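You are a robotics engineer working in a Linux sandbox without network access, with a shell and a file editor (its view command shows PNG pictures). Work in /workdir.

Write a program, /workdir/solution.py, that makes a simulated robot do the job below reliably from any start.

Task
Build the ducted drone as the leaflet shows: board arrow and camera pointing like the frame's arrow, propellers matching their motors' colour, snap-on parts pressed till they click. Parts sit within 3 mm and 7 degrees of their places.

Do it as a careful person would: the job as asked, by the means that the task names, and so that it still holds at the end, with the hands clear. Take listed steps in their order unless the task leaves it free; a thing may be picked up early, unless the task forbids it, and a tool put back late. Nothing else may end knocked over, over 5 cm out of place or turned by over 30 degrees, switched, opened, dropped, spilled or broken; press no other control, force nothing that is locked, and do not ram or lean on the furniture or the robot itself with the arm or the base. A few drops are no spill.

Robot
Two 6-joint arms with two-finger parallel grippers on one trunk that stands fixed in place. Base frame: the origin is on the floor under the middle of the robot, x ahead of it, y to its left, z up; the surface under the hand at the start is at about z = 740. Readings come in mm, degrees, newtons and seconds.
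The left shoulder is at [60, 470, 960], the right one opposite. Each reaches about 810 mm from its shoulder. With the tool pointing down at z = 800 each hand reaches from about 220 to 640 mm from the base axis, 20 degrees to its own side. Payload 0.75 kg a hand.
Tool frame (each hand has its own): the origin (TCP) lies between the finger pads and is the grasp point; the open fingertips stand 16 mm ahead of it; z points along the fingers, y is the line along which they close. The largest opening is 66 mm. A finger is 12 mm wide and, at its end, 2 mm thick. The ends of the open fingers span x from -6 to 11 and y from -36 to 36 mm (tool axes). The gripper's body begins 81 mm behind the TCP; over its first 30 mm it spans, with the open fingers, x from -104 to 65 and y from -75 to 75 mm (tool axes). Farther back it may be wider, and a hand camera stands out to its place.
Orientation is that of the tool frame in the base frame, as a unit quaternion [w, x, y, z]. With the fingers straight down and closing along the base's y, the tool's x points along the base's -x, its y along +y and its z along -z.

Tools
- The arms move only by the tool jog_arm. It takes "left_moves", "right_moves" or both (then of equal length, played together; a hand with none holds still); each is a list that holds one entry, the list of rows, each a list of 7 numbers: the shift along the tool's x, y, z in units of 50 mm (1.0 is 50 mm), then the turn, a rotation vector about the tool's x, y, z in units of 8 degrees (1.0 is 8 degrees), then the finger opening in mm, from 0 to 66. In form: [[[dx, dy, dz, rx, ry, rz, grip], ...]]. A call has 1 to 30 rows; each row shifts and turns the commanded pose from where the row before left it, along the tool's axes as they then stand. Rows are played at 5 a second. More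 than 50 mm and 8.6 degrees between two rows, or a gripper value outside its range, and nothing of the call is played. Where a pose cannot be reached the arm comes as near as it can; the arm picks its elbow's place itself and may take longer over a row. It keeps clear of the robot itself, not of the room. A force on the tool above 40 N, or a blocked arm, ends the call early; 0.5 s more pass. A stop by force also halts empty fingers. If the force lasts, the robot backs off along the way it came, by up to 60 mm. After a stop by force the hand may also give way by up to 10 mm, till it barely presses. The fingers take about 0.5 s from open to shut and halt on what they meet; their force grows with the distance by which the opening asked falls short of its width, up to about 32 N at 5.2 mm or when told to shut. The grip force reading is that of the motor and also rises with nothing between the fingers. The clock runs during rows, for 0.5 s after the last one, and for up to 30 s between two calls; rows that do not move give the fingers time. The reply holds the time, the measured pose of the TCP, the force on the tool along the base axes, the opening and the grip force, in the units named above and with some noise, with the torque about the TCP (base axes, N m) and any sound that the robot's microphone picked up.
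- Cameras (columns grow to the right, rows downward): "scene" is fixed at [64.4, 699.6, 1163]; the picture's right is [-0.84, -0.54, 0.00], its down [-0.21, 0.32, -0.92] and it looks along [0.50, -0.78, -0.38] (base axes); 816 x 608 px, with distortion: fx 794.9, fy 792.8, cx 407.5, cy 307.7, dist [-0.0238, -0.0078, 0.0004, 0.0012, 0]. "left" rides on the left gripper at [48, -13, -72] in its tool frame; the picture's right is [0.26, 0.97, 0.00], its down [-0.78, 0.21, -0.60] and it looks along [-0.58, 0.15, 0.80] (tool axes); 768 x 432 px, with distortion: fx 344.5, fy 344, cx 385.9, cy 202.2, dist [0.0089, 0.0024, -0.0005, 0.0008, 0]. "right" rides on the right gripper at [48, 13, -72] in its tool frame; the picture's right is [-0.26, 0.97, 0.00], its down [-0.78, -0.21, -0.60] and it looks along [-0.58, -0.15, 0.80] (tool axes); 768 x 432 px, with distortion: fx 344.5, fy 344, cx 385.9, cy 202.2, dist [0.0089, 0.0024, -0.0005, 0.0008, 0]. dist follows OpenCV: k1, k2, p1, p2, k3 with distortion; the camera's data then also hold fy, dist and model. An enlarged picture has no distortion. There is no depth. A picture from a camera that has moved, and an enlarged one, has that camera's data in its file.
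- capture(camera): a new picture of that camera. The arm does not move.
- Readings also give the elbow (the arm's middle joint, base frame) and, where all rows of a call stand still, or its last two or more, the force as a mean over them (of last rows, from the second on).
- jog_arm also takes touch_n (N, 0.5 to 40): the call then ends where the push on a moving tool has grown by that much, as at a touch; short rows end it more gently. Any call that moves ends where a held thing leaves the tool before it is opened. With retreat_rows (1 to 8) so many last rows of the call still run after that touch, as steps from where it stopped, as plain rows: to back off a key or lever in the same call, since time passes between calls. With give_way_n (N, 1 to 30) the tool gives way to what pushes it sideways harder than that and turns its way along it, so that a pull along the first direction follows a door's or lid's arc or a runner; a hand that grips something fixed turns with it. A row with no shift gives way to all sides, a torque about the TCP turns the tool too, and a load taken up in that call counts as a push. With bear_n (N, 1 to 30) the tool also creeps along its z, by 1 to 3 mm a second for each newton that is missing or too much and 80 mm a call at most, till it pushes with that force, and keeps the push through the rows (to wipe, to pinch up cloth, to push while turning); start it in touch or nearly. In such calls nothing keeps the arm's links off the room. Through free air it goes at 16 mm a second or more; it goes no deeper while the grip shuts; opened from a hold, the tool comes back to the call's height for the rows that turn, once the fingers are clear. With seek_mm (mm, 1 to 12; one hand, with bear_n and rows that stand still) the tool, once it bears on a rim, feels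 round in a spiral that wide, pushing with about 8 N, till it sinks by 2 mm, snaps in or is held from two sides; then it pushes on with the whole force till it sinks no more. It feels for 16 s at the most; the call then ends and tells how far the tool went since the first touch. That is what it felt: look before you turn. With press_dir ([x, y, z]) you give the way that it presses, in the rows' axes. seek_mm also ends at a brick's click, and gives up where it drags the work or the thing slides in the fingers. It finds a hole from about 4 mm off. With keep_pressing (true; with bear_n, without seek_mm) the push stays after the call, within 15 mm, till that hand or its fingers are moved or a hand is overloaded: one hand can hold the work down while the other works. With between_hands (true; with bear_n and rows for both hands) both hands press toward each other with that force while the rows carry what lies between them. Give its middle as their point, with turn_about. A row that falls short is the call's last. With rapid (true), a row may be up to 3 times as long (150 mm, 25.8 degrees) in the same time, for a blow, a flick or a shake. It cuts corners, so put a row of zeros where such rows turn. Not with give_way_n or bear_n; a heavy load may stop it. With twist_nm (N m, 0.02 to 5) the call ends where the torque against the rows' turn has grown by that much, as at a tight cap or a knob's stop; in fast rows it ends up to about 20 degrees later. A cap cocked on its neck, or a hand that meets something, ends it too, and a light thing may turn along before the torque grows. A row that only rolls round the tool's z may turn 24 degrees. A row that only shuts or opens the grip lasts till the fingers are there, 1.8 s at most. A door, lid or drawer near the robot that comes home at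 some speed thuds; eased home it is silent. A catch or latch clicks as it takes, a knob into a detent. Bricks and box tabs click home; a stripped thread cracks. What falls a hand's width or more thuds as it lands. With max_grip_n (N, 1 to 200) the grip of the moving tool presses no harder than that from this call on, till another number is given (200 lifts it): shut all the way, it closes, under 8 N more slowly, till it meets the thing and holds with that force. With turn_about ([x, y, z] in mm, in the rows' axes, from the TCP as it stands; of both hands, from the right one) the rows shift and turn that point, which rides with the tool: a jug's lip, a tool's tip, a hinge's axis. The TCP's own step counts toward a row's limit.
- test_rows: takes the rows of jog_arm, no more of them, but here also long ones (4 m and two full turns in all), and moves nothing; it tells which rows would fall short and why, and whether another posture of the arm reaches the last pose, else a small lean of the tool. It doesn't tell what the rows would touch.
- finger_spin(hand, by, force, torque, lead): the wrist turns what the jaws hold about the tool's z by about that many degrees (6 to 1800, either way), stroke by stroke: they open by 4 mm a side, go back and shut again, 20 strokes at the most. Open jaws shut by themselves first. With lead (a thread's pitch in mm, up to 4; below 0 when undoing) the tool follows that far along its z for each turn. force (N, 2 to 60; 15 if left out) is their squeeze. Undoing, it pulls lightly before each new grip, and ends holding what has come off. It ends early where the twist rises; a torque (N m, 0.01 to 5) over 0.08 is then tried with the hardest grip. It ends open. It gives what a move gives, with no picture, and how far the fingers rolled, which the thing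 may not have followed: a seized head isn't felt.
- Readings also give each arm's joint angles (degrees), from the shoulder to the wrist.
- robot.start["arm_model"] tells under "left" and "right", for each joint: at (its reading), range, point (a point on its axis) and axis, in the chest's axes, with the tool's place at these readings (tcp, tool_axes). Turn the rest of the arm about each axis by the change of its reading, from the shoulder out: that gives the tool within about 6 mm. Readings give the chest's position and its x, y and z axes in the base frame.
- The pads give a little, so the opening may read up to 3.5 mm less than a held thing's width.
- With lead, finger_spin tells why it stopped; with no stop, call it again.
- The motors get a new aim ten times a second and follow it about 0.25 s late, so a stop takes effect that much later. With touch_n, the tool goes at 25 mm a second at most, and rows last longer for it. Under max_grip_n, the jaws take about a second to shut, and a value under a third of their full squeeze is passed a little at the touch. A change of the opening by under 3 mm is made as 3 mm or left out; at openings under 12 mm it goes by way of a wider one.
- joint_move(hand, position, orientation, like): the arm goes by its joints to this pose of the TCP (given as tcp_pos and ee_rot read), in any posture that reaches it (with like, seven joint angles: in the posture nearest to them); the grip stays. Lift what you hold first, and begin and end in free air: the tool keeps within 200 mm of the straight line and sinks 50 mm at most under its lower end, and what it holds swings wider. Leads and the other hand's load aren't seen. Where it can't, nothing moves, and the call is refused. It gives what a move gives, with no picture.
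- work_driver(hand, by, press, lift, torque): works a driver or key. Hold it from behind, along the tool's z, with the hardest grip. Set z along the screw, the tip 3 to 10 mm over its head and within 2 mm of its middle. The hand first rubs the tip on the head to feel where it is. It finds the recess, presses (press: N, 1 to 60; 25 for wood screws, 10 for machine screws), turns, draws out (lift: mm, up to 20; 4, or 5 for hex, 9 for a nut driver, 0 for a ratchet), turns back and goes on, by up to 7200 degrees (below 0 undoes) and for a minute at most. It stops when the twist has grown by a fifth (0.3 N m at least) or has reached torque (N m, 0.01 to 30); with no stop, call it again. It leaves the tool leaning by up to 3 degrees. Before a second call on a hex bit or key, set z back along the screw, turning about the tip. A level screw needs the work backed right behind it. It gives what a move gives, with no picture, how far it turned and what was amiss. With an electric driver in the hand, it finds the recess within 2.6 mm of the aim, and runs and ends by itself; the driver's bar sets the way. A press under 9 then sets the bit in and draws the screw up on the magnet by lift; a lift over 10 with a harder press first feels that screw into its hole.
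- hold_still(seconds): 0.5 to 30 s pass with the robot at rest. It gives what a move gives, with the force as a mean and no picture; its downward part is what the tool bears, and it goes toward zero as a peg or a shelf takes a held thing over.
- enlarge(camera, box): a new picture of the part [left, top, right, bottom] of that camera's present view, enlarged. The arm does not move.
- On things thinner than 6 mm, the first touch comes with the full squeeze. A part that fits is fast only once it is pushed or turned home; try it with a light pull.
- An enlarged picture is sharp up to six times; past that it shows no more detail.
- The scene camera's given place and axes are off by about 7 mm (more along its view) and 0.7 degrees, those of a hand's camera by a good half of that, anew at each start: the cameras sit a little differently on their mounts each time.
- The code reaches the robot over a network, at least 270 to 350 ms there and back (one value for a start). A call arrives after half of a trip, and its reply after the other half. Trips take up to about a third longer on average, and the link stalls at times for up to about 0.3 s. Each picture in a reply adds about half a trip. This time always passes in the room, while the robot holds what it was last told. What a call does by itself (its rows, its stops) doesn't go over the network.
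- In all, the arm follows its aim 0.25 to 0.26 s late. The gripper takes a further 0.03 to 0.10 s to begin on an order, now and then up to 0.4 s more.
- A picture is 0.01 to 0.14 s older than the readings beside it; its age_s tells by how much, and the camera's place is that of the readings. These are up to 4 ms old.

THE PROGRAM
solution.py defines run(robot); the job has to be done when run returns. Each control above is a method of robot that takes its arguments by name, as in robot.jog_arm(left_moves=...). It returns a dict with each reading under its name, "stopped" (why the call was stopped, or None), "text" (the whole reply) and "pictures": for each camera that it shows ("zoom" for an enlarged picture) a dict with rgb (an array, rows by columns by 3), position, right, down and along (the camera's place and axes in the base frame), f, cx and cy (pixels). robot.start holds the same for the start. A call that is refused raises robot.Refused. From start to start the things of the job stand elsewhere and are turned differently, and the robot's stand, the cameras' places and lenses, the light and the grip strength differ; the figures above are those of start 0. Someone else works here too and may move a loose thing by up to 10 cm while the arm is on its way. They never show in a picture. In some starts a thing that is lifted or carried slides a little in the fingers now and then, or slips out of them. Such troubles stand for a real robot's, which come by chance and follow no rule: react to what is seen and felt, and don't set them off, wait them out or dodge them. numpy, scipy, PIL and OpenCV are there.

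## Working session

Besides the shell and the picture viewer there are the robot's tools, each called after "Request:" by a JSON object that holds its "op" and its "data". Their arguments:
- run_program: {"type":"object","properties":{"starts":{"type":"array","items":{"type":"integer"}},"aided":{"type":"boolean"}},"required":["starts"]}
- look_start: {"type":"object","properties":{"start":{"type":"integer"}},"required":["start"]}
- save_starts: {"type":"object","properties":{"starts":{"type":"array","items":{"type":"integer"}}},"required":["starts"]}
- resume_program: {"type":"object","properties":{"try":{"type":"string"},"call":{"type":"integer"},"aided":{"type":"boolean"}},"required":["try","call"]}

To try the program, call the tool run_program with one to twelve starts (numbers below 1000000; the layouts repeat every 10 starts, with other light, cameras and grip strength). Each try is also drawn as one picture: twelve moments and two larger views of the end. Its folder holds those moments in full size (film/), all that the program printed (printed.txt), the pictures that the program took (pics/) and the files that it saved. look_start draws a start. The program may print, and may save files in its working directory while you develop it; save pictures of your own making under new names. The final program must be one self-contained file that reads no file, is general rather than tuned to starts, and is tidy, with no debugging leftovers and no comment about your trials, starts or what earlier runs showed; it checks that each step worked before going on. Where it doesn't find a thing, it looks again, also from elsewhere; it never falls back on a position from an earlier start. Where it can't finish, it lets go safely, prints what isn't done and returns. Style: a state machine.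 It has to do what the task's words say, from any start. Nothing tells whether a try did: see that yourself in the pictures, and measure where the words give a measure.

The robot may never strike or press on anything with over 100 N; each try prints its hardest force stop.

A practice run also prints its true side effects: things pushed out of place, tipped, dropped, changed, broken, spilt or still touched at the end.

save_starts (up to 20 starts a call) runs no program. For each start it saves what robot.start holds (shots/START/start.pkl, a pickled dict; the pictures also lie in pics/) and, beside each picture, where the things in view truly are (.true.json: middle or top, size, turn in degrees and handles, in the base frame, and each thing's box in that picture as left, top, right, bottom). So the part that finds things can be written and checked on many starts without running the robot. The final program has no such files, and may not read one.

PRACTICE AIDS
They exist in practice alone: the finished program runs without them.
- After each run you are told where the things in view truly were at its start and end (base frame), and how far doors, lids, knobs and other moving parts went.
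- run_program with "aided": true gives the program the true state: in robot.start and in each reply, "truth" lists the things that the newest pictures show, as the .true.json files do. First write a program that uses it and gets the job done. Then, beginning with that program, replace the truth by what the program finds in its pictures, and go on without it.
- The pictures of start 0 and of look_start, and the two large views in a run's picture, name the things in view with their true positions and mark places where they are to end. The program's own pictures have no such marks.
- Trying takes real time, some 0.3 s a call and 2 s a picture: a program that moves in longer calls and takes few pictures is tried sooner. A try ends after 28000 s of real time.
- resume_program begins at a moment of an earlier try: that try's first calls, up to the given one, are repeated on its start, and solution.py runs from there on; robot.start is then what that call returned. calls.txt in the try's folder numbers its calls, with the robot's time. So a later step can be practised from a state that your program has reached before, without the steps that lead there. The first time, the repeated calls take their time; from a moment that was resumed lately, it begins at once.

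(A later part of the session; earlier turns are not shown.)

View /tmp/a.png

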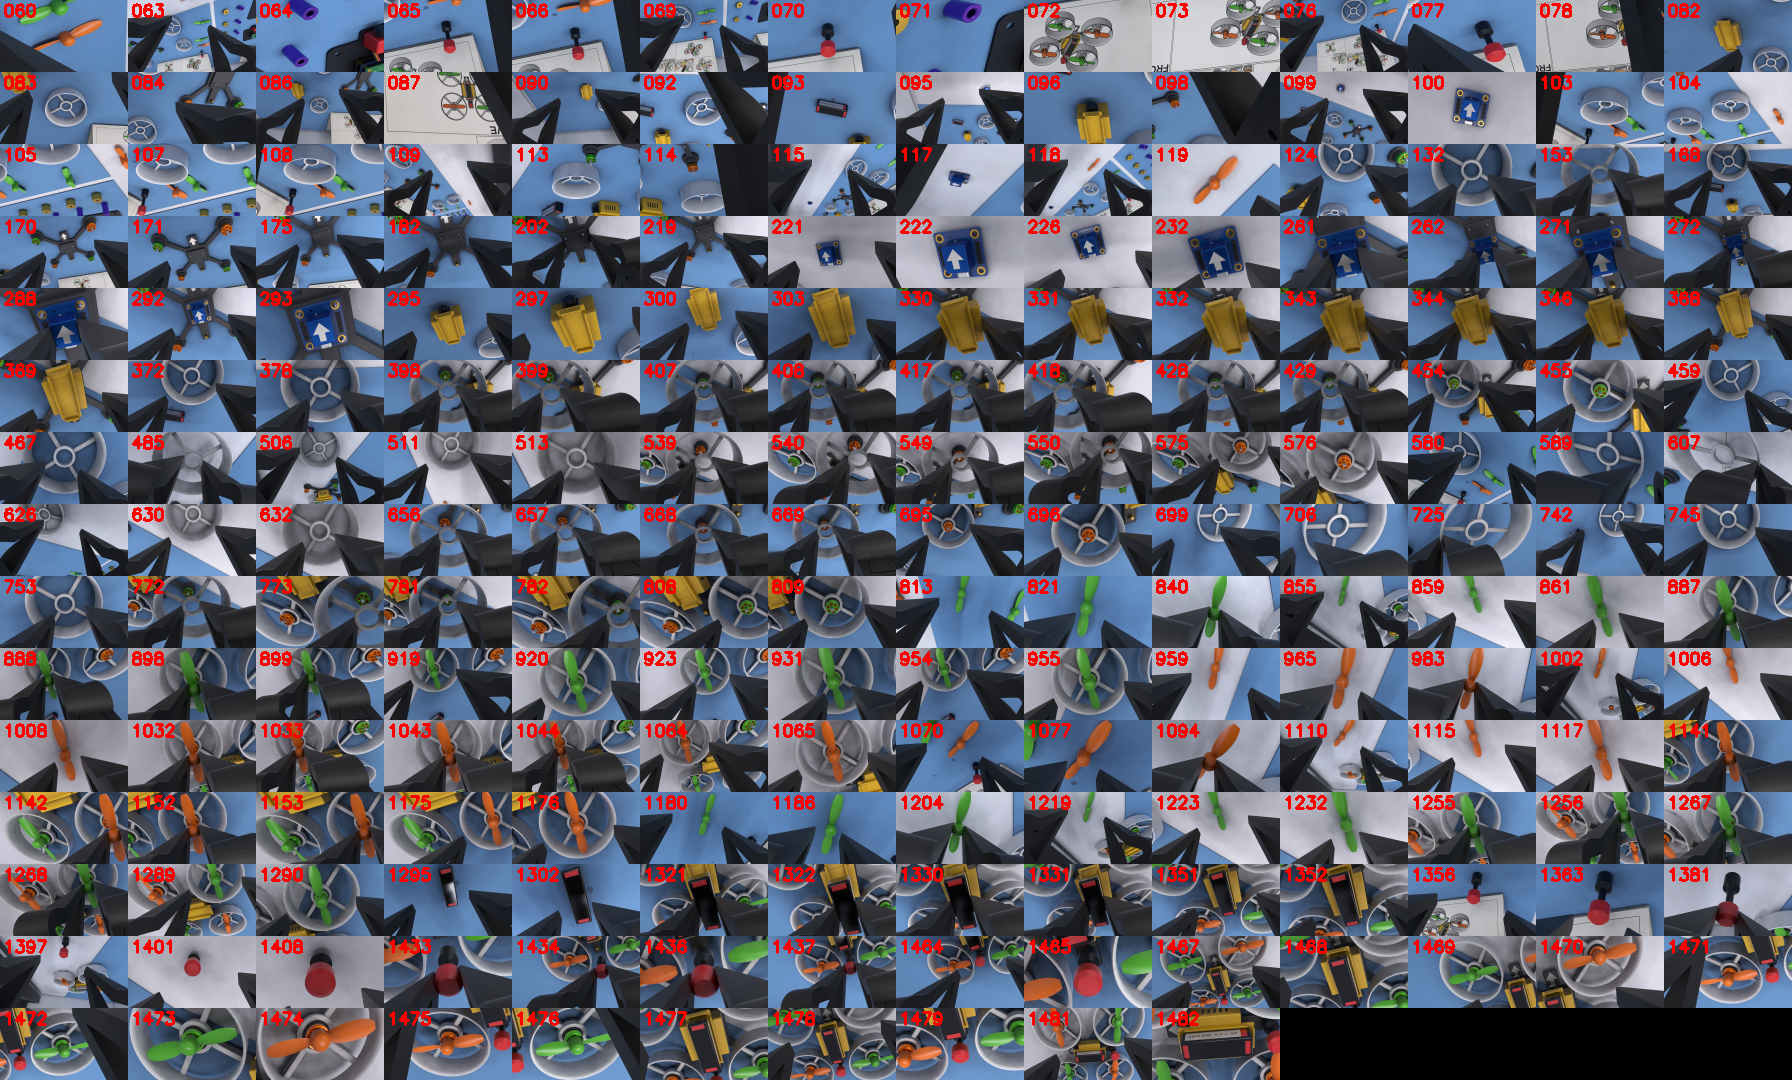

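Request:
{"op": "run_program", "data": {"starts": [2140,3141,4142,5143,6144,7145,8146,9147,10148,11149,12153,13156]}}

```text
start 2140: the program ran to its end; ended at 2002 s after 1283 calls; force stops 0; side effects: none; picture: runs/034_start2140/film.png
truly, at the start (base frame, mm): ducted drone frame middle [528.0, -92.0, 756.0], turned -90.0 degrees; flight board middle [426.0, -342.0, 746.0], turned -57.0 degrees; propeller duct middle [377.0, 72.0, 753.0], turned -97.0 degrees; propeller duct middle [385.0, -189.0, 753.0], turned -73.0 degrees; propeller duct middle [618.0, -285.0, 753.0], turned -90.0 degrees; propeller duct middle [545.0, 60.0, 753.0], turned -61.0 degrees; push-on propeller middle [428.0, 254.0, 748.0], turned -90.0 degrees; push-on propeller middle [579.0, 239.0, 748.0], turned -93.0 degrees; push-on propeller middle [636.0, 209.0, 748.0], turned -112.0 degrees; push-on propeller middle [521.0, 200.0, 748.0], turned -127.0 degrees; camera canopy middle [683.0, -406.0, 754.0], turned -90.0 degrees; clip-in battery middle [515.0, -414.0, 749.0], turned -4.0 degrees; video antenna middle [708.0, 199.0, 762.0], turned -86.0 degrees; thumb nut middle [450.0, 337.0, 746.0], turned -90.0 degrees; spacer middle [450.0, 387.0, 752.0], turned -90.0 degrees; thumb nut middle [508.0, 337.0, 746.0], turned -90.0 degrees
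truly, at the end (base frame, mm): ducted drone frame middle [416.0, -175.0, 756.0], turned -51.0 degrees; propeller duct middle [494.0, -186.0, 760.0], turned -141.0 degrees; propeller duct middle [410.0, -254.0, 760.0], turned -51.0 degrees; propeller duct middle [338.0, -164.0, 760.0], turned 39.0 degrees; propeller duct middle [422.0, -96.0, 760.0], turned -141.0 degrees; push-on propeller middle [338.0, -164.0, 772.0], turned 128.0 degrees; push-on propeller middle [422.0, -96.0, 772.0], turned 129.0 degrees; push-on propeller middle [494.0, -186.0, 772.0], turned 129.0 degrees; push-on propeller middle [410.0, -254.0, 772.0], turned 129.0 degrees; camera canopy middle [415.0, -175.0, 762.0], turned -51.0 degrees; clip-in battery middle [416.0, -175.0, 780.0], turned -51.0 degrees; video antenna middle [454.0, -144.0, 770.0], turned 177.0 degrees; spacer middle [450.0, 387.0, 752.0], turned -90.0 degrees; thumb nut middle [450.0, 337.0, 746.0], turned -90.0 degrees; top plate middle [480.0, 475.0, 748.0], turned -95.0 degrees; spacer middle [508.0, 387.0, 752.0], turned -90.0 degrees
The drone is built.

start 3141: the program ran to its end; ended at 1849 s after 1255 calls; force stops 0; side effects: none; picture: runs/034_start3141/film.png
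truly, at the start (base frame, mm): ducted drone frame middle [569.0, -67.0, 756.0], turned -87.0 degrees; flight board middle [467.0, -438.0, 746.0], turned -65.0 degrees; propeller duct middle [441.0, 78.0, 753.0], turned -105.0 degrees; propeller duct middle [453.0, -256.0, 753.0], turned -80.0 degrees; propeller duct middle [599.0, -266.0, 753.0], turned -89.0 degrees; propeller duct middle [566.0, 97.0, 753.0], turned -68.0 degrees; push-on propeller middle [455.0, 263.0, 748.0], turned -86.0 degrees; push-on propeller middle [580.0, 255.0, 748.0], turned -115.0 degrees; push-on propeller middle [660.0, 179.0, 748.0], turned -108.0 degrees; push-on propeller middle [421.0, 207.0, 748.0], turned -87.0 degrees; camera canopy middle [583.0, -395.0, 754.0], turned -110.0 degrees; clip-in battery middle [502.0, -362.0, 749.0], turned 16.0 degrees; video antenna middle [722.0, 244.0, 762.0], turned -120.0 degrees; thumb nut middle [450.0, 337.0, 746.0], turned -90.0 degrees; thumb nut middle [508.0, 337.0, 746.0], turned -90.0 degrees; spacer middle [450.0, 387.0, 752.0], turned -90.0 degrees
truly, at the end (base frame, mm): ducted drone frame middle [421.0, -166.0, 756.0], turned -51.0 degrees; propeller duct middle [500.0, -177.0, 760.0], turned -141.0 degrees; propeller duct middle [416.0, -245.0, 760.0], turned -51.0 degrees; propeller duct middle [343.0, -156.0, 760.0], turned -51.0 degrees; propeller duct middle [426.0, -87.0, 760.0], turned -140.0 degrees; push-on propeller middle [343.0, -156.0, 772.0], turned 129.0 degrees; push-on propeller middle [426.0, -87.0, 772.0], turned 130.0 degrees; push-on propeller middle [500.0, -177.0, 772.0], turned 129.0 degrees; push-on propeller middle [416.0, -245.0, 772.0], turned 129.0 degrees; camera canopy middle [421.0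, -167.0, 762.0], turned -51.0 degrees; clip-in battery middle [421.0, -166.0, 780.0], turned 129.0 degrees; video antenna middle [459.0, -135.0, 770.0], turned -156.0 degrees; spacer middle [450.0, 387.0, 752.0], turned -90.0 degrees; thumb nut middle [450.0, 337.0, 746.0], turned -90.0 degrees; top plate middle [480.0, 475.0, 748.0], turned -95.0 degrees; spacer middle [508.0, 387.0, 752.0], turned -90.0 degrees
The drone is built.

start 4142: the program ran to its end; ended at 2159 s after 1435 calls; force stops 0; side effects: none; picture: runs/034_start4142/film.png
truly, at the start (base frame, mm): ducted drone frame middle [555.0, -118.0, 756.0], turned -95.0 degrees; flight board middle [468.0, -388.0, 746.0], turned -72.0 degrees; propeller duct middle [367.0, 0.0, 753.0], turned -73.0 degrees; propeller duct middle [372.0, -217.0, 753.0], turned -120.0 degrees; propeller duct middle [634.0, -310.0, 753.0], turned -91.0 degrees; propeller duct middle [654.0, 93.0, 753.0], turned -80.0 degrees; push-on propeller middle [460.0, 124.0, 748.0], turned -79.0 degrees; push-on propeller middle [676.0, 214.0, 748.0], turned -81.0 degrees; push-on propeller middle [601.0, 208.0, 748.0], turned -79.0 degrees; push-on propeller middle [462.0, 218.0, 748.0], turned -67.0 degrees; camera canopy middle [631.0, -398.0, 754.0], turned -104.0 degrees; clip-in battery middle [530.0, -399.0, 749.0], turned -4.0 degrees; video antenna middle [570.0, 135.0, 762.0], turned -122.0 degrees; thumb nut middle [450.0, 337.0, 746.0], turned -90.0 degrees; spacer middle [450.0, 387.0, 752.0], turned -90.0 degrees; thumb nut middle [508.0, 337.0, 746.0], turned -90.0 degrees
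truly, at the end (base frame, mm): ducted drone frame middle [428.0, -170.0, 756.0], turned -51.0 degrees; propeller duct middle [423.0, -250.0, 760.0], turned -50.0 degrees; propeller duct middle [349.0, -160.0, 760.0], turned -141.0 degrees; propeller duct middle [507.0, -181.0, 760.0], turned -51.0 degrees; propeller duct middle [433.0, -91.0, 760.0], turned -140.0 degrees; push-on propeller middle [349.0, -160.0, 772.0], turned 129.0 degrees; push-on propeller middle [433.0, -91.0, 772.0], turned 130.0 degrees; push-on propeller middle [507.0, -181.0, 772.0], turned 129.0 degrees; push-on propeller middle [423.0, -250.0, 772.0], turned 130.0 degrees; camera canopy middle [427.0, -171.0, 762.0], turned -51.0 degrees; clip-in battery middle [428.0, -170.0, 780.0], turned -50.0 degrees; video antenna middle [466.0, -139.0, 770.0], turned 145.0 degrees; spacer middle [450.0, 387.0, 752.0], turned -90.0 degrees; thumb nut middle [450.0, 337.0, 746.0], turned -90.0 degrees; top plate middle [480.0, 475.0, 748.0], turned -95.0 degrees; spacer middle [508.0, 387.0, 752.0], turned -90.0 degrees
Setback: the arm was stopped: stopped in row 12 (right hand): the held thing left the tool; the commanded pose is now the measured one
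Setback: the orange propeller was lost from sight
The drone is built.

start 5143: the program ran to its end; ended at 2061 s after 1297 calls; force stops 0; side effects: none; picture: runs/034_start5143/film.png
truly, at the start (base frame, mm): ducted drone frame middle [566.0, -56.0, 756.0], turned -108.0 degrees; flight board middle [449.0, -356.0, 746.0], turned -84.0 degrees; propeller duct middle [393.0, 67.0, 753.0], turned -92.0 degrees; propeller duct middle [394.0, -173.0, 753.0], turned -57.0 degrees; propeller duct middle [592.0, -249.0, 753.0], turned -116.0 degrees; propeller duct middle [630.0, 99.0, 753.0], turned -86.0 degrees; push-on propeller middle [452.0, 166.0, 748.0], turned -107.0 degrees; push-on propeller middle [579.0, 246.0, 748.0], turned -106.0 degrees; push-on propeller middle [644.0, 218.0, 748.0], turned -102.0 degrees; push-on propeller middle [530.0, 141.0, 748.0], turned -76.0 degrees; camera canopy middle [614.0, -356.0, 754.0], turned -102.0 degrees; clip-in battery middle [527.0, -423.0, 749.0], turned -10.0 degrees; video antenna middle [712.0, 208.0, 762.0], turned -76.0 degrees; thumb nut middle [450.0, 337.0, 746.0], turned -90.0 degrees; spacer middle [450.0, 387.0, 752.0], turned -90.0 degrees; thumb nut middle [508.0, 337.0, 746.0], turned -90.0 degrees
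truly, at the end (base frame, mm): ducted drone frame middle [410.0, -177.0, 756.0], turned -50.0 degrees; propeller duct middle [488.0, -186.0, 760.0], turned -140.0 degrees; propeller duct middle [406.0, -256.0, 760.0], turned -50.0 degrees; propeller duct middle [331.0, -167.0, 760.0], turned -140.0 degrees; propeller duct middle [414.0, -97.0, 760.0], turned 130.0 degrees; push-on propeller middle [331.0, -167.0, 772.0], turned 130.0 degrees; push-on propeller middle [406.0, -256.0, 772.0], turned 130.0 degrees; push-on propeller middle [488.0, -186.0, 772.0], turned 130.0 degrees; push-on propeller middle [414.0, -97.0, 772.0], turned 131.0 degrees; camera canopy middle [409.0, -177.0, 762.0], turned -50.0 degrees; clip-in battery middle [410.0, -177.0, 780.0], turned -50.0 degrees; video antenna middle [447.0, -145.0, 770.0], turned 175.0 degrees; spacer middle [450.0, 387.0, 752.0], turned -90.0 degrees; thumb nut middle [450.0, 337.0, 746.0], turned -90.0 degrees; spacer middle [508.0, 387.0, 752.0], turned -90.0 degrees; top plate middle [480.0, 475.0, 748.0], turned -95.0 degrees
The drone is built.

start 6144: the program ran to its end; ended at 5295 s after 1478 calls; force stops 0; side effects: duct prop4 is still touched; picture: runs/034_start6144/film.png
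truly, at the start (base frame, mm): ducted drone frame middle [531.0, -91.0, 756.0], turned -72.0 degrees; flight board middle [461.0, -423.0, 746.0], turned -55.0 degrees; propeller duct middle [477.0, 100.0, 753.0], turned -82.0 degrees; propeller duct middle [462.0, -289.0, 753.0], turned -76.0 degrees; propeller duct middle [652.0, -268.0, 753.0], turned -99.0 degrees; propeller duct middle [649.0, 67.0, 753.0], turned -80.0 degrees; push-on propeller middle [353.0, 142.0, 748.0], turned -113.0 degrees; push-on propeller middle [456.0, 228.0, 748.0], turned -74.0 degrees; push-on propeller middle [649.0, 202.0, 748.0], turned -79.0 degrees; push-on propeller middle [553.0, 250.0, 748.0], turned -71.0 degrees; camera canopy middle [632.0, -401.0, 754.0], turned -84.0 degrees; clip-in battery middle [520.0, -418.0, 749.0], turned 7.0 degrees; video antenna middle [553.0, 145.0, 762.0], turned -69.0 degrees; thumb nut middle [450.0, 337.0, 746.0], turned -90.0 degrees; thumb nut middle [508.0, 337.0, 746.0], turned -90.0 degrees; spacer middle [450.0, 387.0, 752.0], turned -90.0 degrees
truly, at the end (base frame, mm): ducted drone frame middle [365.0, -441.0, 828.0], turned 24.0 degrees; propeller duct middle [348.0, -508.0, 867.0], turned -74.0 degrees; propeller duct middle [419.0, -476.0, 781.0], turned 24.0 degrees; propeller duct middle [388.0, -373.0, 794.0], turned 23.0 degrees; propeller duct middle [317.0, -405.0, 880.0], turned -74.0 degrees; push-on propeller middle [357.0, -506.0, 875.0], turned -157.0 degrees; push-on propeller middle [428.0, -474.0, 789.0], turned -156.0 degrees; push-on propeller middle [397.0, -371.0, 802.0], turned -157.0 degrees; push-on propeller middle [326.0, -404.0, 888.0], turned -139.0 degrees; camera canopy middle [369.0,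 -441.0, 831.0], turned 24.0 degrees; clip-in battery middle [439.0, -518.0, 749.0], turned -57.0 degrees; video antenna middle [553.0, 145.0, 762.0], turned -69.0 degrees; spacer middle [450.0, 387.0, 752.0], turned -90.0 degrees; thumb nut middle [450.0, 337.0, 746.0], turned -90.0 degrees; top plate middle [480.0, 475.0, 748.0], turned -95.0 degrees; spacer middle [508.0, 387.0, 752.0], turned -90.0 degrees
Setback: the arm was stopped: stopped in row 7 (right hand): the held thing left the tool; the commanded pose is now the measured one
Setback: the arm was stopped: stopped in row 1 (right hand): the held thing left the tool; the commanded pose is now the measured one
Setback: the frame is not where it was
Not found: frame
Not found: frame
Not done: green propeller, battery, antenna

start 7145: the program ran to its end; ended at 2124 s after 1392 calls; force stops 0; side effects: none; picture: runs/034_start7145/film.png
truly, at the start (base frame, mm): ducted drone frame middle [561.0, -122.0, 756.0], turned -91.0 degrees; flight board middle [324.0, -356.0, 746.0], turned -79.0 degrees; propeller duct middle [398.0, 54.0, 753.0], turned -67.0 degrees; propeller duct middle [402.0, -255.0, 753.0], turned -68.0 degrees; propeller duct middle [578.0, -258.0, 753.0], turned -92.0 degrees; propeller duct middle [520.0, 81.0, 753.0], turned -76.0 degrees; push-on propeller middle [322.0, 196.0, 748.0], turned -50.0 degrees; push-on propeller middle [607.0, 242.0, 748.0], turned -98.0 degrees; push-on propeller middle [612.0, 90.0, 748.0], turned -101.0 degrees; push-on propeller middle [479.0, 225.0, 748.0], turned -109.0 degrees; camera canopy middle [610.0, -416.0, 754.0], turned -89.0 degrees; clip-in battery middle [547.0, -366.0, 749.0], turned 6.0 degrees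; video antenna middle [662.0, 257.0, 762.0], turned -63.0 degrees; thumb nut middle [450.0, 337.0, 746.0], turned -90.0 degrees; spacer middle [450.0, 387.0, 752.0], turned -90.0 degrees; thumb nut middle [508.0, 337.0, 746.0], turned -90.0 degrees
truly, at the end (base frame, mm): ducted drone frame middle [417.0, -168.0, 756.0], turned -48.0 degrees; propeller duct middle [496.0, -176.0, 760.0], turned -138.0 degrees; propeller duct middle [338.0, -161.0, 760.0], turned -48.0 degrees; propeller duct middle [415.0, -248.0, 760.0], turned -48.0 degrees; propeller duct middle [418.0, -89.0, 760.0], turned -48.0 degrees; push-on propeller middle [338.0, -161.0, 772.0], turned 132.0 degrees; push-on propeller middle [418.0, -89.0, 772.0], turned 132.0 degrees; push-on propeller middle [496.0, -176.0, 772.0], turned 132.0 degrees; push-on propeller middle [415.0, -248.0, 772.0], turned 133.0 degrees; camera canopy middle [416.0, -169.0, 762.0], turned -48.0 degrees; clip-in battery middle [417.0, -168.0, 780.0], turned -48.0 degrees; video antenna middle [453.0, -136.0, 770.0], turned -125.0 degrees; spacer middle [450.0, 387.0, 752.0], turned -90.0 degrees; thumb nut middle [450.0, 337.0, 746.0], turned -90.0 degrees; top plate middle [480.0, 475.0, 748.0], turned -95.0 degrees; spacer middle [508.0, 387.0, 752.0], turned -90.0 degrees
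The drone is built.

start 8146: the program ran to its end; ended at 2170 s after 1433 calls; force stops 0; side effects: none; picture: runs/034_start8146/film.png
truly, at the start (base frame, mm): ducted drone frame middle [524.0, -111.0, 756.0], turned -86.0 degrees; flight board middle [324.0, -291.0, 746.0], turned -79.0 degrees; propeller duct middle [439.0, 102.0, 753.0], turned -65.0 degrees; propeller duct middle [490.0, -264.0, 753.0], turned -66.0 degrees; propeller duct middle [676.0, -264.0, 753.0], turned -98.0 degrees; propeller duct middle [573.0, 108.0, 753.0], turned -103.0 degrees; push-on propeller middle [358.0, 222.0, 748.0], turned -91.0 degrees; push-on propeller middle [571.0, 213.0, 748.0], turned -90.0 degrees; push-on propeller middle [620.0, 216.0, 748.0], turned -89.0 degrees; push-on propeller middle [468.0, 240.0, 748.0], turned -101.0 degrees; camera canopy middle [607.0, -360.0, 754.0], turned -82.0 degrees; clip-in battery middle [504.0, -418.0, 749.0], turned -13.0 degrees; video antenna middle [678.0, 191.0, 762.0], turned -68.0 degrees; thumb nut middle [450.0, 337.0, 746.0], turned -90.0 degrees; thumb nut middle [508.0, 337.0, 746.0], turned -90.0 degrees; spacer middle [450.0, 387.0, 752.0], turned -90.0 degrees
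truly, at the end (base frame, mm): ducted drone frame middle [421.0, -168.0, 756.0], turned -53.0 degrees; propeller duct middle [343.0, -155.0, 760.0], turned -143.0 degrees; propeller duct middle [413.0, -247.0, 760.0], turned -53.0 degrees; propeller duct middle [429.0, -89.0, 760.0], turned -53.0 degrees; propeller duct middle [499.0, -182.0, 760.0], turned 127.0 degrees; push-on propeller middle [343.0, -155.0, 772.0], turned 127.0 degrees; push-on propeller middle [429.0, -89.0, 772.0], turned 127.0 degrees; push-on propeller middle [499.0, -182.0, 772.0], turned 127.0 degrees; push-on propeller middle [413.0, -247.0, 772.0], turned 127.0 degrees; camera canopy middle [420.0, -169.0, 762.0], turned -53.0 degrees; clip-in battery middle [421.0, -168.0, 780.0], turned -53.0 degrees; video antenna middle [460.0, -138.0, 770.0], turned 145.0 degrees; spacer middle [450.0, 387.0, 752.0], turned -90.0 degrees; thumb nut middle [450.0, 337.0, 746.0], turned -90.0 degrees; top plate middle [480.0, 475.0, 748.0], turned -95.0 degrees; spacer middle [508.0, 387.0, 752.0], turned -90.0 degrees
Setback: the fingers did not get down round the duct
Setback: the arm was stopped: stopped in row 6 (right hand): the held thing left the tool; the commanded pose is now the measured one
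The drone is built.

start 9147: the program ran to its end; ended at 2122 s after 1415 calls; force stops 0; side effects: none; picture: runs/034_start9147/film.png
truly, at the start (base frame, mm): ducted drone frame middle [587.0, -107.0, 756.0], turned -75.0 degrees; flight board middle [496.0, -429.0, 746.0], turned -104.0 degrees; propeller duct middle [500.0, 65.0, 753.0], turned -112.0 degrees; propeller duct middle [418.0, -257.0, 753.0], turned -114.0 degrees; propeller duct middle [624.0, -265.0, 753.0], turned -96.0 degrees; propeller duct middle [637.0, 60.0, 753.0], turned -92.0 degrees; push-on propeller middle [423.0, 239.0, 748.0], turned -111.0 degrees; push-on propeller middle [553.0, 258.0, 748.0], turned -78.0 degrees; push-on propeller middle [623.0, 240.0, 748.0], turned -67.0 degrees; push-on propeller middle [501.0, 195.0, 748.0], turned -111.0 degrees; camera canopy middle [645.0, -353.0, 754.0], turned -84.0 degrees; clip-in battery middle [553.0, -395.0, 749.0], turned 25.0 degrees; video antenna middle [656.0, 176.0, 762.0], turned -118.0 degrees; motor arm middle [450.0, 875.0, 760.0], turned 90.0 degrees; motor arm middle [518.0, 893.0, 760.0], turned -90.0 degrees; bottom plate middle [549.0, 665.0, 765.0], turned -90.0 degrees
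truly, at the end (base frame, mm): ducted drone frame middle [418.0, -171.0, 756.0], turned -49.0 degrees; propeller duct middle [340.0, -162.0, 760.0], turned -139.0 degrees; propeller duct middle [415.0, -250.0, 760.0], turned -139.0 degrees; propeller duct middle [497.0, -180.0, 760.0], turned -49.0 degrees; propeller duct middle [422.0, -92.0, 760.0], turned -139.0 degrees; push-on propeller middle [340.0, -162.0, 772.0], turned 131.0 degrees; push-on propeller middle [422.0, -92.0, 772.0], turned 131.0 degrees; push-on propeller middle [497.0, -180.0, 772.0], turned 130.0 degrees; push-on propeller middle [415.0, -250.0, 772.0], turned 131.0 degrees; camera canopy middle [418.0, -172.0, 762.0], turned -49.0 degrees; clip-in battery middle [418.0, -171.0, 780.0], turned 131.0 degrees; video antenna middle [456.0, -139.0, 770.0], turned 161.0 degrees; spacer middle [450.0, 387.0, 752.0], turned -90.0 degrees; thumb nut middle [450.0, 337.0, 746.0], turned -90.0 degrees; top plate middle [480.0, 475.0, 748.0], turned -95.0 degrees; spacer middle [508.0, 387.0, 752.0], turned -90.0 degrees
Setback: the arm was stopped: stopped in row 6 (right hand): the held thing left the tool; the commanded pose is now the measured one
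The drone is built.

start 10148: the program ran to its end; ended at 2020 s after 1358 calls; force stops 0; side effects: none; picture: runs/034_start10148/film.png
truly, at the start (base frame, mm): ducted drone frame middle [539.0, -114.0, 756.0], turned -54.0 degrees; flight board middle [550.0, -440.0, 746.0], turned -94.0 degrees; propeller duct middle [501.0, 55.0, 753.0], turned -80.0 degrees; propeller duct middle [469.0, -291.0, 753.0], turned -85.0 degrees; propeller duct middle [629.0, -292.0, 753.0], turned -104.0 degrees; propeller duct middle [637.0, 71.0, 753.0], turned -101.0 degrees; push-on propeller middle [395.0, 112.0, 748.0], turned -84.0 degrees; push-on propeller middle [443.0, 215.0, 748.0], turned -103.0 degrees; push-on propeller middle [672.0, 192.0, 748.0], turned -103.0 degrees; push-on propeller middle [527.0, 164.0, 748.0], turned -99.0 degrees; camera canopy middle [685.0, -413.0, 754.0], turned -99.0 degrees; clip-in battery middle [546.0, -369.0, 749.0], turned 1.0 degrees; video antenna middle [601.0, 145.0, 762.0], turned -78.0 degrees; thumb nut middle [450.0, 337.0, 746.0], turned -90.0 degrees; thumb nut middle [508.0, 337.0, 746.0], turned -90.0 degrees; spacer middle [450.0, 387.0, 752.0], turned -90.0 degrees
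truly, at the end (base frame, mm): ducted drone frame middle [421.0, -174.0, 756.0], turned -49.0 degrees; propeller duct middle [500.0, -182.0, 760.0], turned -49.0 degrees; propeller duct middle [418.0, -253.0, 760.0], turned -49.0 degrees; propeller duct middle [342.0, -165.0, 760.0], turned 131.0 degrees; propeller duct middle [424.0, -94.0, 760.0], turned 131.0 degrees; push-on propeller middle [342.0, -165.0, 772.0], turned 131.0 degrees; push-on propeller middle [418.0, -253.0, 772.0], turned 131.0 degrees; push-on propeller middle [500.0, -182.0, 772.0], turned 130.0 degrees; push-on propeller middle [424.0, -94.0, 772.0], turned 131.0 degrees; camera canopy middle [420.0, -174.0, 762.0], turned -49.0 degrees; clip-in battery middle [421.0, -174.0, 780.0], turned -49.0 degrees; video antenna middle [458.0, -142.0, 770.0], turned -160.0 degrees; spacer middle [450.0, 387.0, 752.0], turned -90.0 degrees; thumb nut middle [450.0, 337.0, 746.0], turned -90.0 degrees; spacer middle [508.0, 387.0, 752.0], turned -90.0 degrees; top plate middle [480.0, 475.0, 748.0], turned -95.0 degrees
Setback: the arm was stopped: stopped in row 6 (right hand): the held thing left the tool; the commanded pose is now the measured one
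The drone is built.

start 11149: the program ran to its end; ended at 1999 s after 1324 calls; force stops 0; side effects: none; picture: runs/034_start11149/film.png
truly, at the start (base frame, mm): ducted drone frame middle [568.0, -104.0, 756.0], turned -106.0 degrees; flight board middle [365.0, -378.0, 746.0], turned -47.0 degrees; propeller duct middle [471.0, 88.0, 753.0], turned -68.0 degrees; propeller duct middle [407.0, -259.0, 753.0], turned -86.0 degrees; propeller duct middle [528.0, -268.0, 753.0], turned -51.0 degrees; propeller duct middle [602.0, 115.0, 753.0], turned -91.0 degrees; push-on propeller middle [368.0, 140.0, 748.0], turned -123.0 degrees; push-on propeller middle [549.0, 214.0, 748.0], turned -94.0 degrees; push-on propeller middle [605.0, 228.0, 748.0], turned -94.0 degrees; push-on propeller middle [466.0, 208.0, 748.0], turned -112.0 degrees; camera canopy middle [720.0, -379.0, 754.0], turned -77.0 degrees; clip-in battery middle [543.0, -429.0, 749.0], turned 13.0 degrees; video antenna middle [663.0, 228.0, 762.0], turned -118.0 degrees; thumb nut middle [450.0, 337.0, 746.0], turned -90.0 degrees; spacer middle [450.0, 387.0, 752.0], turned -90.0 degrees; thumb nut middle [508.0, 337.0, 746.0], turned -90.0 degrees
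truly, at the end (base frame, mm): ducted drone frame middle [406.0, -169.0, 756.0], turned -48.0 degrees; propeller duct middle [485.0, -176.0, 760.0], turned -138.0 degrees; propeller duct middle [327.0, -162.0, 760.0], turned -48.0 degrees; propeller duct middle [404.0, -248.0, 760.0], turned -48.0 degrees; propeller duct middle [408.0, -90.0, 760.0], turned -48.0 degrees; push-on propeller middle [327.0, -162.0, 772.0], turned 132.0 degrees; push-on propeller middle [408.0, -90.0, 772.0], turned 133.0 degrees; push-on propeller middle [485.0, -176.0, 772.0], turned 132.0 degrees; push-on propeller middle [404.0, -248.0, 772.0], turned 132.0 degrees; camera canopy middle [405.0, -170.0, 762.0], turned -48.0 degrees; clip-in battery middle [406.0, -169.0, 780.0], turned 133.0 degrees; video antenna middle [442.0, -136.0, 770.0], turned -170.0 degrees; spacer middle [450.0, 387.0, 752.0], turned -90.0 degrees; thumb nut middle [450.0, 337.0, 746.0], turned -90.0 degrees; top plate middle [480.0, 475.0, 748.0], turned -95.0 degrees; spacer middle [508.0, 387.0, 752.0], turned -90.0 degrees
The drone is built.

start 12153: the program ran to its end; ended at 1944 s after 1272 calls; force stops 0; side effects: none; picture: runs/034_start12153/film.png
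truly, at the start (base frame, mm): ducted drone frame middle [566.0, -56.0, 756.0], turned -108.0 degrees; flight board middle [449.0, -356.0, 746.0], turned -84.0 degrees; propeller duct middle [393.0, 67.0, 753.0], turned -92.0 degrees; propeller duct middle [394.0, -173.0, 753.0], turned -57.0 degrees; propeller duct middle [592.0, -249.0, 753.0], turned -116.0 degrees; propeller duct middle [630.0, 99.0, 753.0], turned -86.0 degrees; push-on propeller middle [452.0, 166.0, 748.0], turned -107.0 degrees; push-on propeller middle [579.0, 246.0, 748.0], turned -106.0 degrees; push-on propeller middle [644.0, 218.0, 748.0], turned -102.0 degrees; push-on propeller middle [530.0, 141.0, 748.0], turned -76.0 degrees; camera canopy middle [614.0, -356.0, 754.0], turned -102.0 degrees; clip-in battery middle [527.0, -423.0, 749.0], turned -10.0 degrees; video antenna middle [712.0, 208.0, 762.0], turned -76.0 degrees; motor arm middle [450.0, 875.0, 760.0], turned 90.0 degrees; motor arm middle [518.0, 893.0, 760.0], turned -90.0 degrees; bottom plate middle [549.0, 665.0, 765.0], turned -90.0 degrees
truly, at the end (base frame, mm): ducted drone frame middle [413.0, -174.0, 756.0], turned -50.0 degrees; propeller duct middle [491.0, -183.0, 760.0], turned -140.0 degrees; propeller duct middle [409.0, -253.0, 760.0], turned -140.0 degrees; propeller duct middle [334.0, -165.0, 760.0], turned -139.0 degrees; propeller duct middle [416.0, -95.0, 760.0], turned 131.0 degrees; push-on propeller middle [334.0, -165.0, 772.0], turned 130.0 degrees; push-on propeller middle [409.0, -253.0, 772.0], turned 131.0 degrees; push-on propeller middle [491.0, -183.0, 772.0], turned 130.0 degrees; push-on propeller middle [416.0, -95.0, 772.0], turned 131.0 degrees; camera canopy middle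 [412.0, -174.0, 762.0], turned -50.0 degrees; clip-in battery middle [413.0, -174.0, 780.0], turned -49.0 degrees; video antenna middle [450.0, -142.0, 770.0], turned -139.0 degrees; spacer middle [450.0, 387.0, 752.0], turned -90.0 degrees; thumb nut middle [450.0, 337.0, 746.0], turned -90.0 degrees; top plate middle [480.0, 475.0, 748.0], turned -95.0 degrees; spacer middle [508.0, 387.0, 752.0], turned -90.0 degrees
The drone is built.

start 13156: the program ran to its end; ended at 2010 s after 1351 calls; force stops 0; side effects: none; picture: runs/034_start13156/film.png
truly, at the start (base frame, mm): ducted drone frame middle [524.0, -111.0, 756.0], turned -86.0 degrees; flight board middle [324.0, -291.0, 746.0], turned -79.0 degrees; propeller duct middle [439.0, 102.0, 753.0], turned -65.0 degrees; propeller duct middle [490.0, -264.0, 753.0], turned -66.0 degrees; propeller duct middle [676.0, -264.0, 753.0], turned -98.0 degrees; propeller duct middle [573.0, 108.0, 753.0], turned -103.0 degrees; push-on propeller middle [358.0, 222.0, 748.0], turned -91.0 degrees; push-on propeller middle [571.0, 213.0, 748.0], turned -90.0 degrees; push-on propeller middle [620.0, 216.0, 748.0], turned -89.0 degrees; push-on propeller middle [468.0, 240.0, 748.0], turned -101.0 degrees; camera canopy middle [607.0, -360.0, 754.0], turned -82.0 degrees; clip-in battery middle [504.0, -418.0, 749.0], turned -13.0 degrees; video antenna middle [678.0, 191.0, 762.0], turned -68.0 degrees; thumb nut middle [450.0, 337.0, 746.0], turned -90.0 degrees; thumb nut middle [508.0, 337.0, 746.0], turned -90.0 degrees; spacer middle [450.0, 387.0, 752.0], turned -90.0 degrees
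truly, at the end (base frame, mm): ducted drone frame middle [418.0, -174.0, 756.0], turned -51.0 degrees; propeller duct middle [339.0, -163.0, 760.0], turned -141.0 degrees; propeller duct middle [413.0, -253.0, 760.0], turned -51.0 degrees; propeller duct middle [423.0, -95.0, 760.0], turned -51.0 degrees; propeller duct middle [496.0, -184.0, 760.0], turned -141.0 degrees; push-on propeller middle [339.0, -163.0, 772.0], turned 129.0 degrees; push-on propeller middle [423.0, -95.0, 772.0], turned 130.0 degrees; push-on propeller middle [496.0, -184.0, 772.0], turned 129.0 degrees; push-on propeller middle [413.0, -253.0, 772.0], turned 129.0 degrees; camera canopy middle [417.0, -174.0, 762.0], turned -51.0 degrees; clip-in battery middle [418.0, -174.0, 780.0], turned -51.0 degrees; video antenna middle [456.0, -143.0, 770.0], turned -157.0 degrees; spacer middle [450.0, 387.0, 752.0], turned -90.0 degrees; thumb nut middle [450.0, 337.0, 746.0], turned -90.0 degrees; top plate middle [480.0, 475.0, 748.0], turned -95.0 degrees; spacer middle [508.0, 387.0, 752.0], turned -90.0 degrees
The drone is built.
```

```bash
cd /workdir; ls -la --time-style=full-iso runs/034_start6144 | head; for s in runs/034_start*; do echo $s $(ls $s/pics/*.png | wc -l); done; awk 'NR>1 && $2-p>8 {print prev " -> " $0} {p=$2; prev=$0}' runs/034_start6144/calls.txt | awk '$1>1000' | head -150 | cut -c1-90 | awk 'NR%3==1'
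```

```text
total 1252
drwxr-xr-x   4 agent agent    4096 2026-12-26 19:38:49.787536801 +0000 .
drwxr-xr-x 150 agent agent    4096 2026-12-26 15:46:23.778948582 +0000 ..
-rw-r--r--   1 agent agent   30742 1970-01-01 00:00:00.000000000 +0000 calls.txt
drwxr-xr-x   2 agent agent    4096 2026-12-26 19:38:49.671536796 +0000 film
-rw-r--r--   1 agent agent 1074918 1970-01-01 00:00:00.000000000 +0000 film.png
drwxr-xr-x   2 agent agent   32768 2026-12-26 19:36:41.413519683 +0000 pics
-rw-r--r--   1 agent agent     385 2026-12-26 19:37:34.211666917 +0000 printed.txt
-rw-r--r--   1 agent agent  115879 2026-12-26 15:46:01.774248869 +0000 solution.py
runs/034_start10148 219
runs/034_start11149 229
runs/034_start12153 216
runs/034_start13156 234
runs/034_start2140 213
runs/034_start3141 211
runs/034_start4142 243
runs/034_start5143 210
runs/034_start6144 379
runs/034_start7145 248
runs/034_start8146 251
runs/034_start9147 214
1205 1941.3 s enlarge -> 1206 1955.0 s jog_arm
1247 2037.5 s enlarge -> 1248 2068.0 s enlarge
1252 2136.4 s enlarge -> 1253 2167.0 s enlarge
1257 2232.9 s enlarge -> 1258 2263.4 s enlarge
1262 2328.5 s enlarge -> 1263 2359.0 s enlarge
1267 2424.1 s enlarge -> 1268 2454.6 s enlarge
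1273 2524.3 s enlarge -> 1274 2557.2 s jog_arm
1282 2626.0 s enlarge -> 1283 2656.6 s enlarge
1290 2730.1 s enlarge -> 1291 2764.6 s jog_arm
1295 2826.9 s enlarge -> 1296 2860.2 s jog_arm
1300 2922.5 s enlarge -> 1301 2956.2 s jog_arm
1308 3027.0 s enlarge -> 1309 3057.6 s enlarge
1316 3129.7 s enlarge -> 1317 3163.0 s jog_arm
1326 3238.8 s enlarge -> 1327 3271.7 s jog_arm
1335 3341.2 s enlarge -> 1336 3371.8 s enlarge
1343 3446.4 s enlarge -> 1344 3481.1 s jog_arm
1350 3547.5 s enlarge -> 1351 3578.0 s enlarge
1355 3640.5 s enlarge -> 1356 3671.1 s enlarge
1361 3741.8 s enlarge -> 1362 3772.4 s enlarge
1369 3845.4 s enlarge -> 1370 3876.0 s enlarge
1374 3941.8 s enlarge -> 1375 3972.3 s enlarge
1379 4040.5 s enlarge -> 1380 4075.4 s jog_arm
1388 4145.7 s enlarge -> 1389 4179.9 s jog_arm
1398 4253.4 s enlarge -> 1399 4286.3 s jog_arm
1412 4371.1 s enlarge -> 1413 4401.7 s enlarge
1415 4462.8 s enlarge -> 1416 4495.5 s jog_arm
1420 4557.8 s enlarge -> 1421 4592.2 s jog_arm
1428 4662.3 s enlarge -> 1429 4695.4 s jog_arm
1438 4770.0 s enlarge -> 1439 4804.8 s jog_arm
1450 4883.1 s enlarge -> 1451 4913.7 s enlarge
1462 4998.2 s enlarge -> 1463 5028.8 s enlarge
1467 5093.8 s enlarge -> 1468 5124.3 s enlarge
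1473 5196.6 s enlarge -> 1474 5229.7 s jog_arm
```

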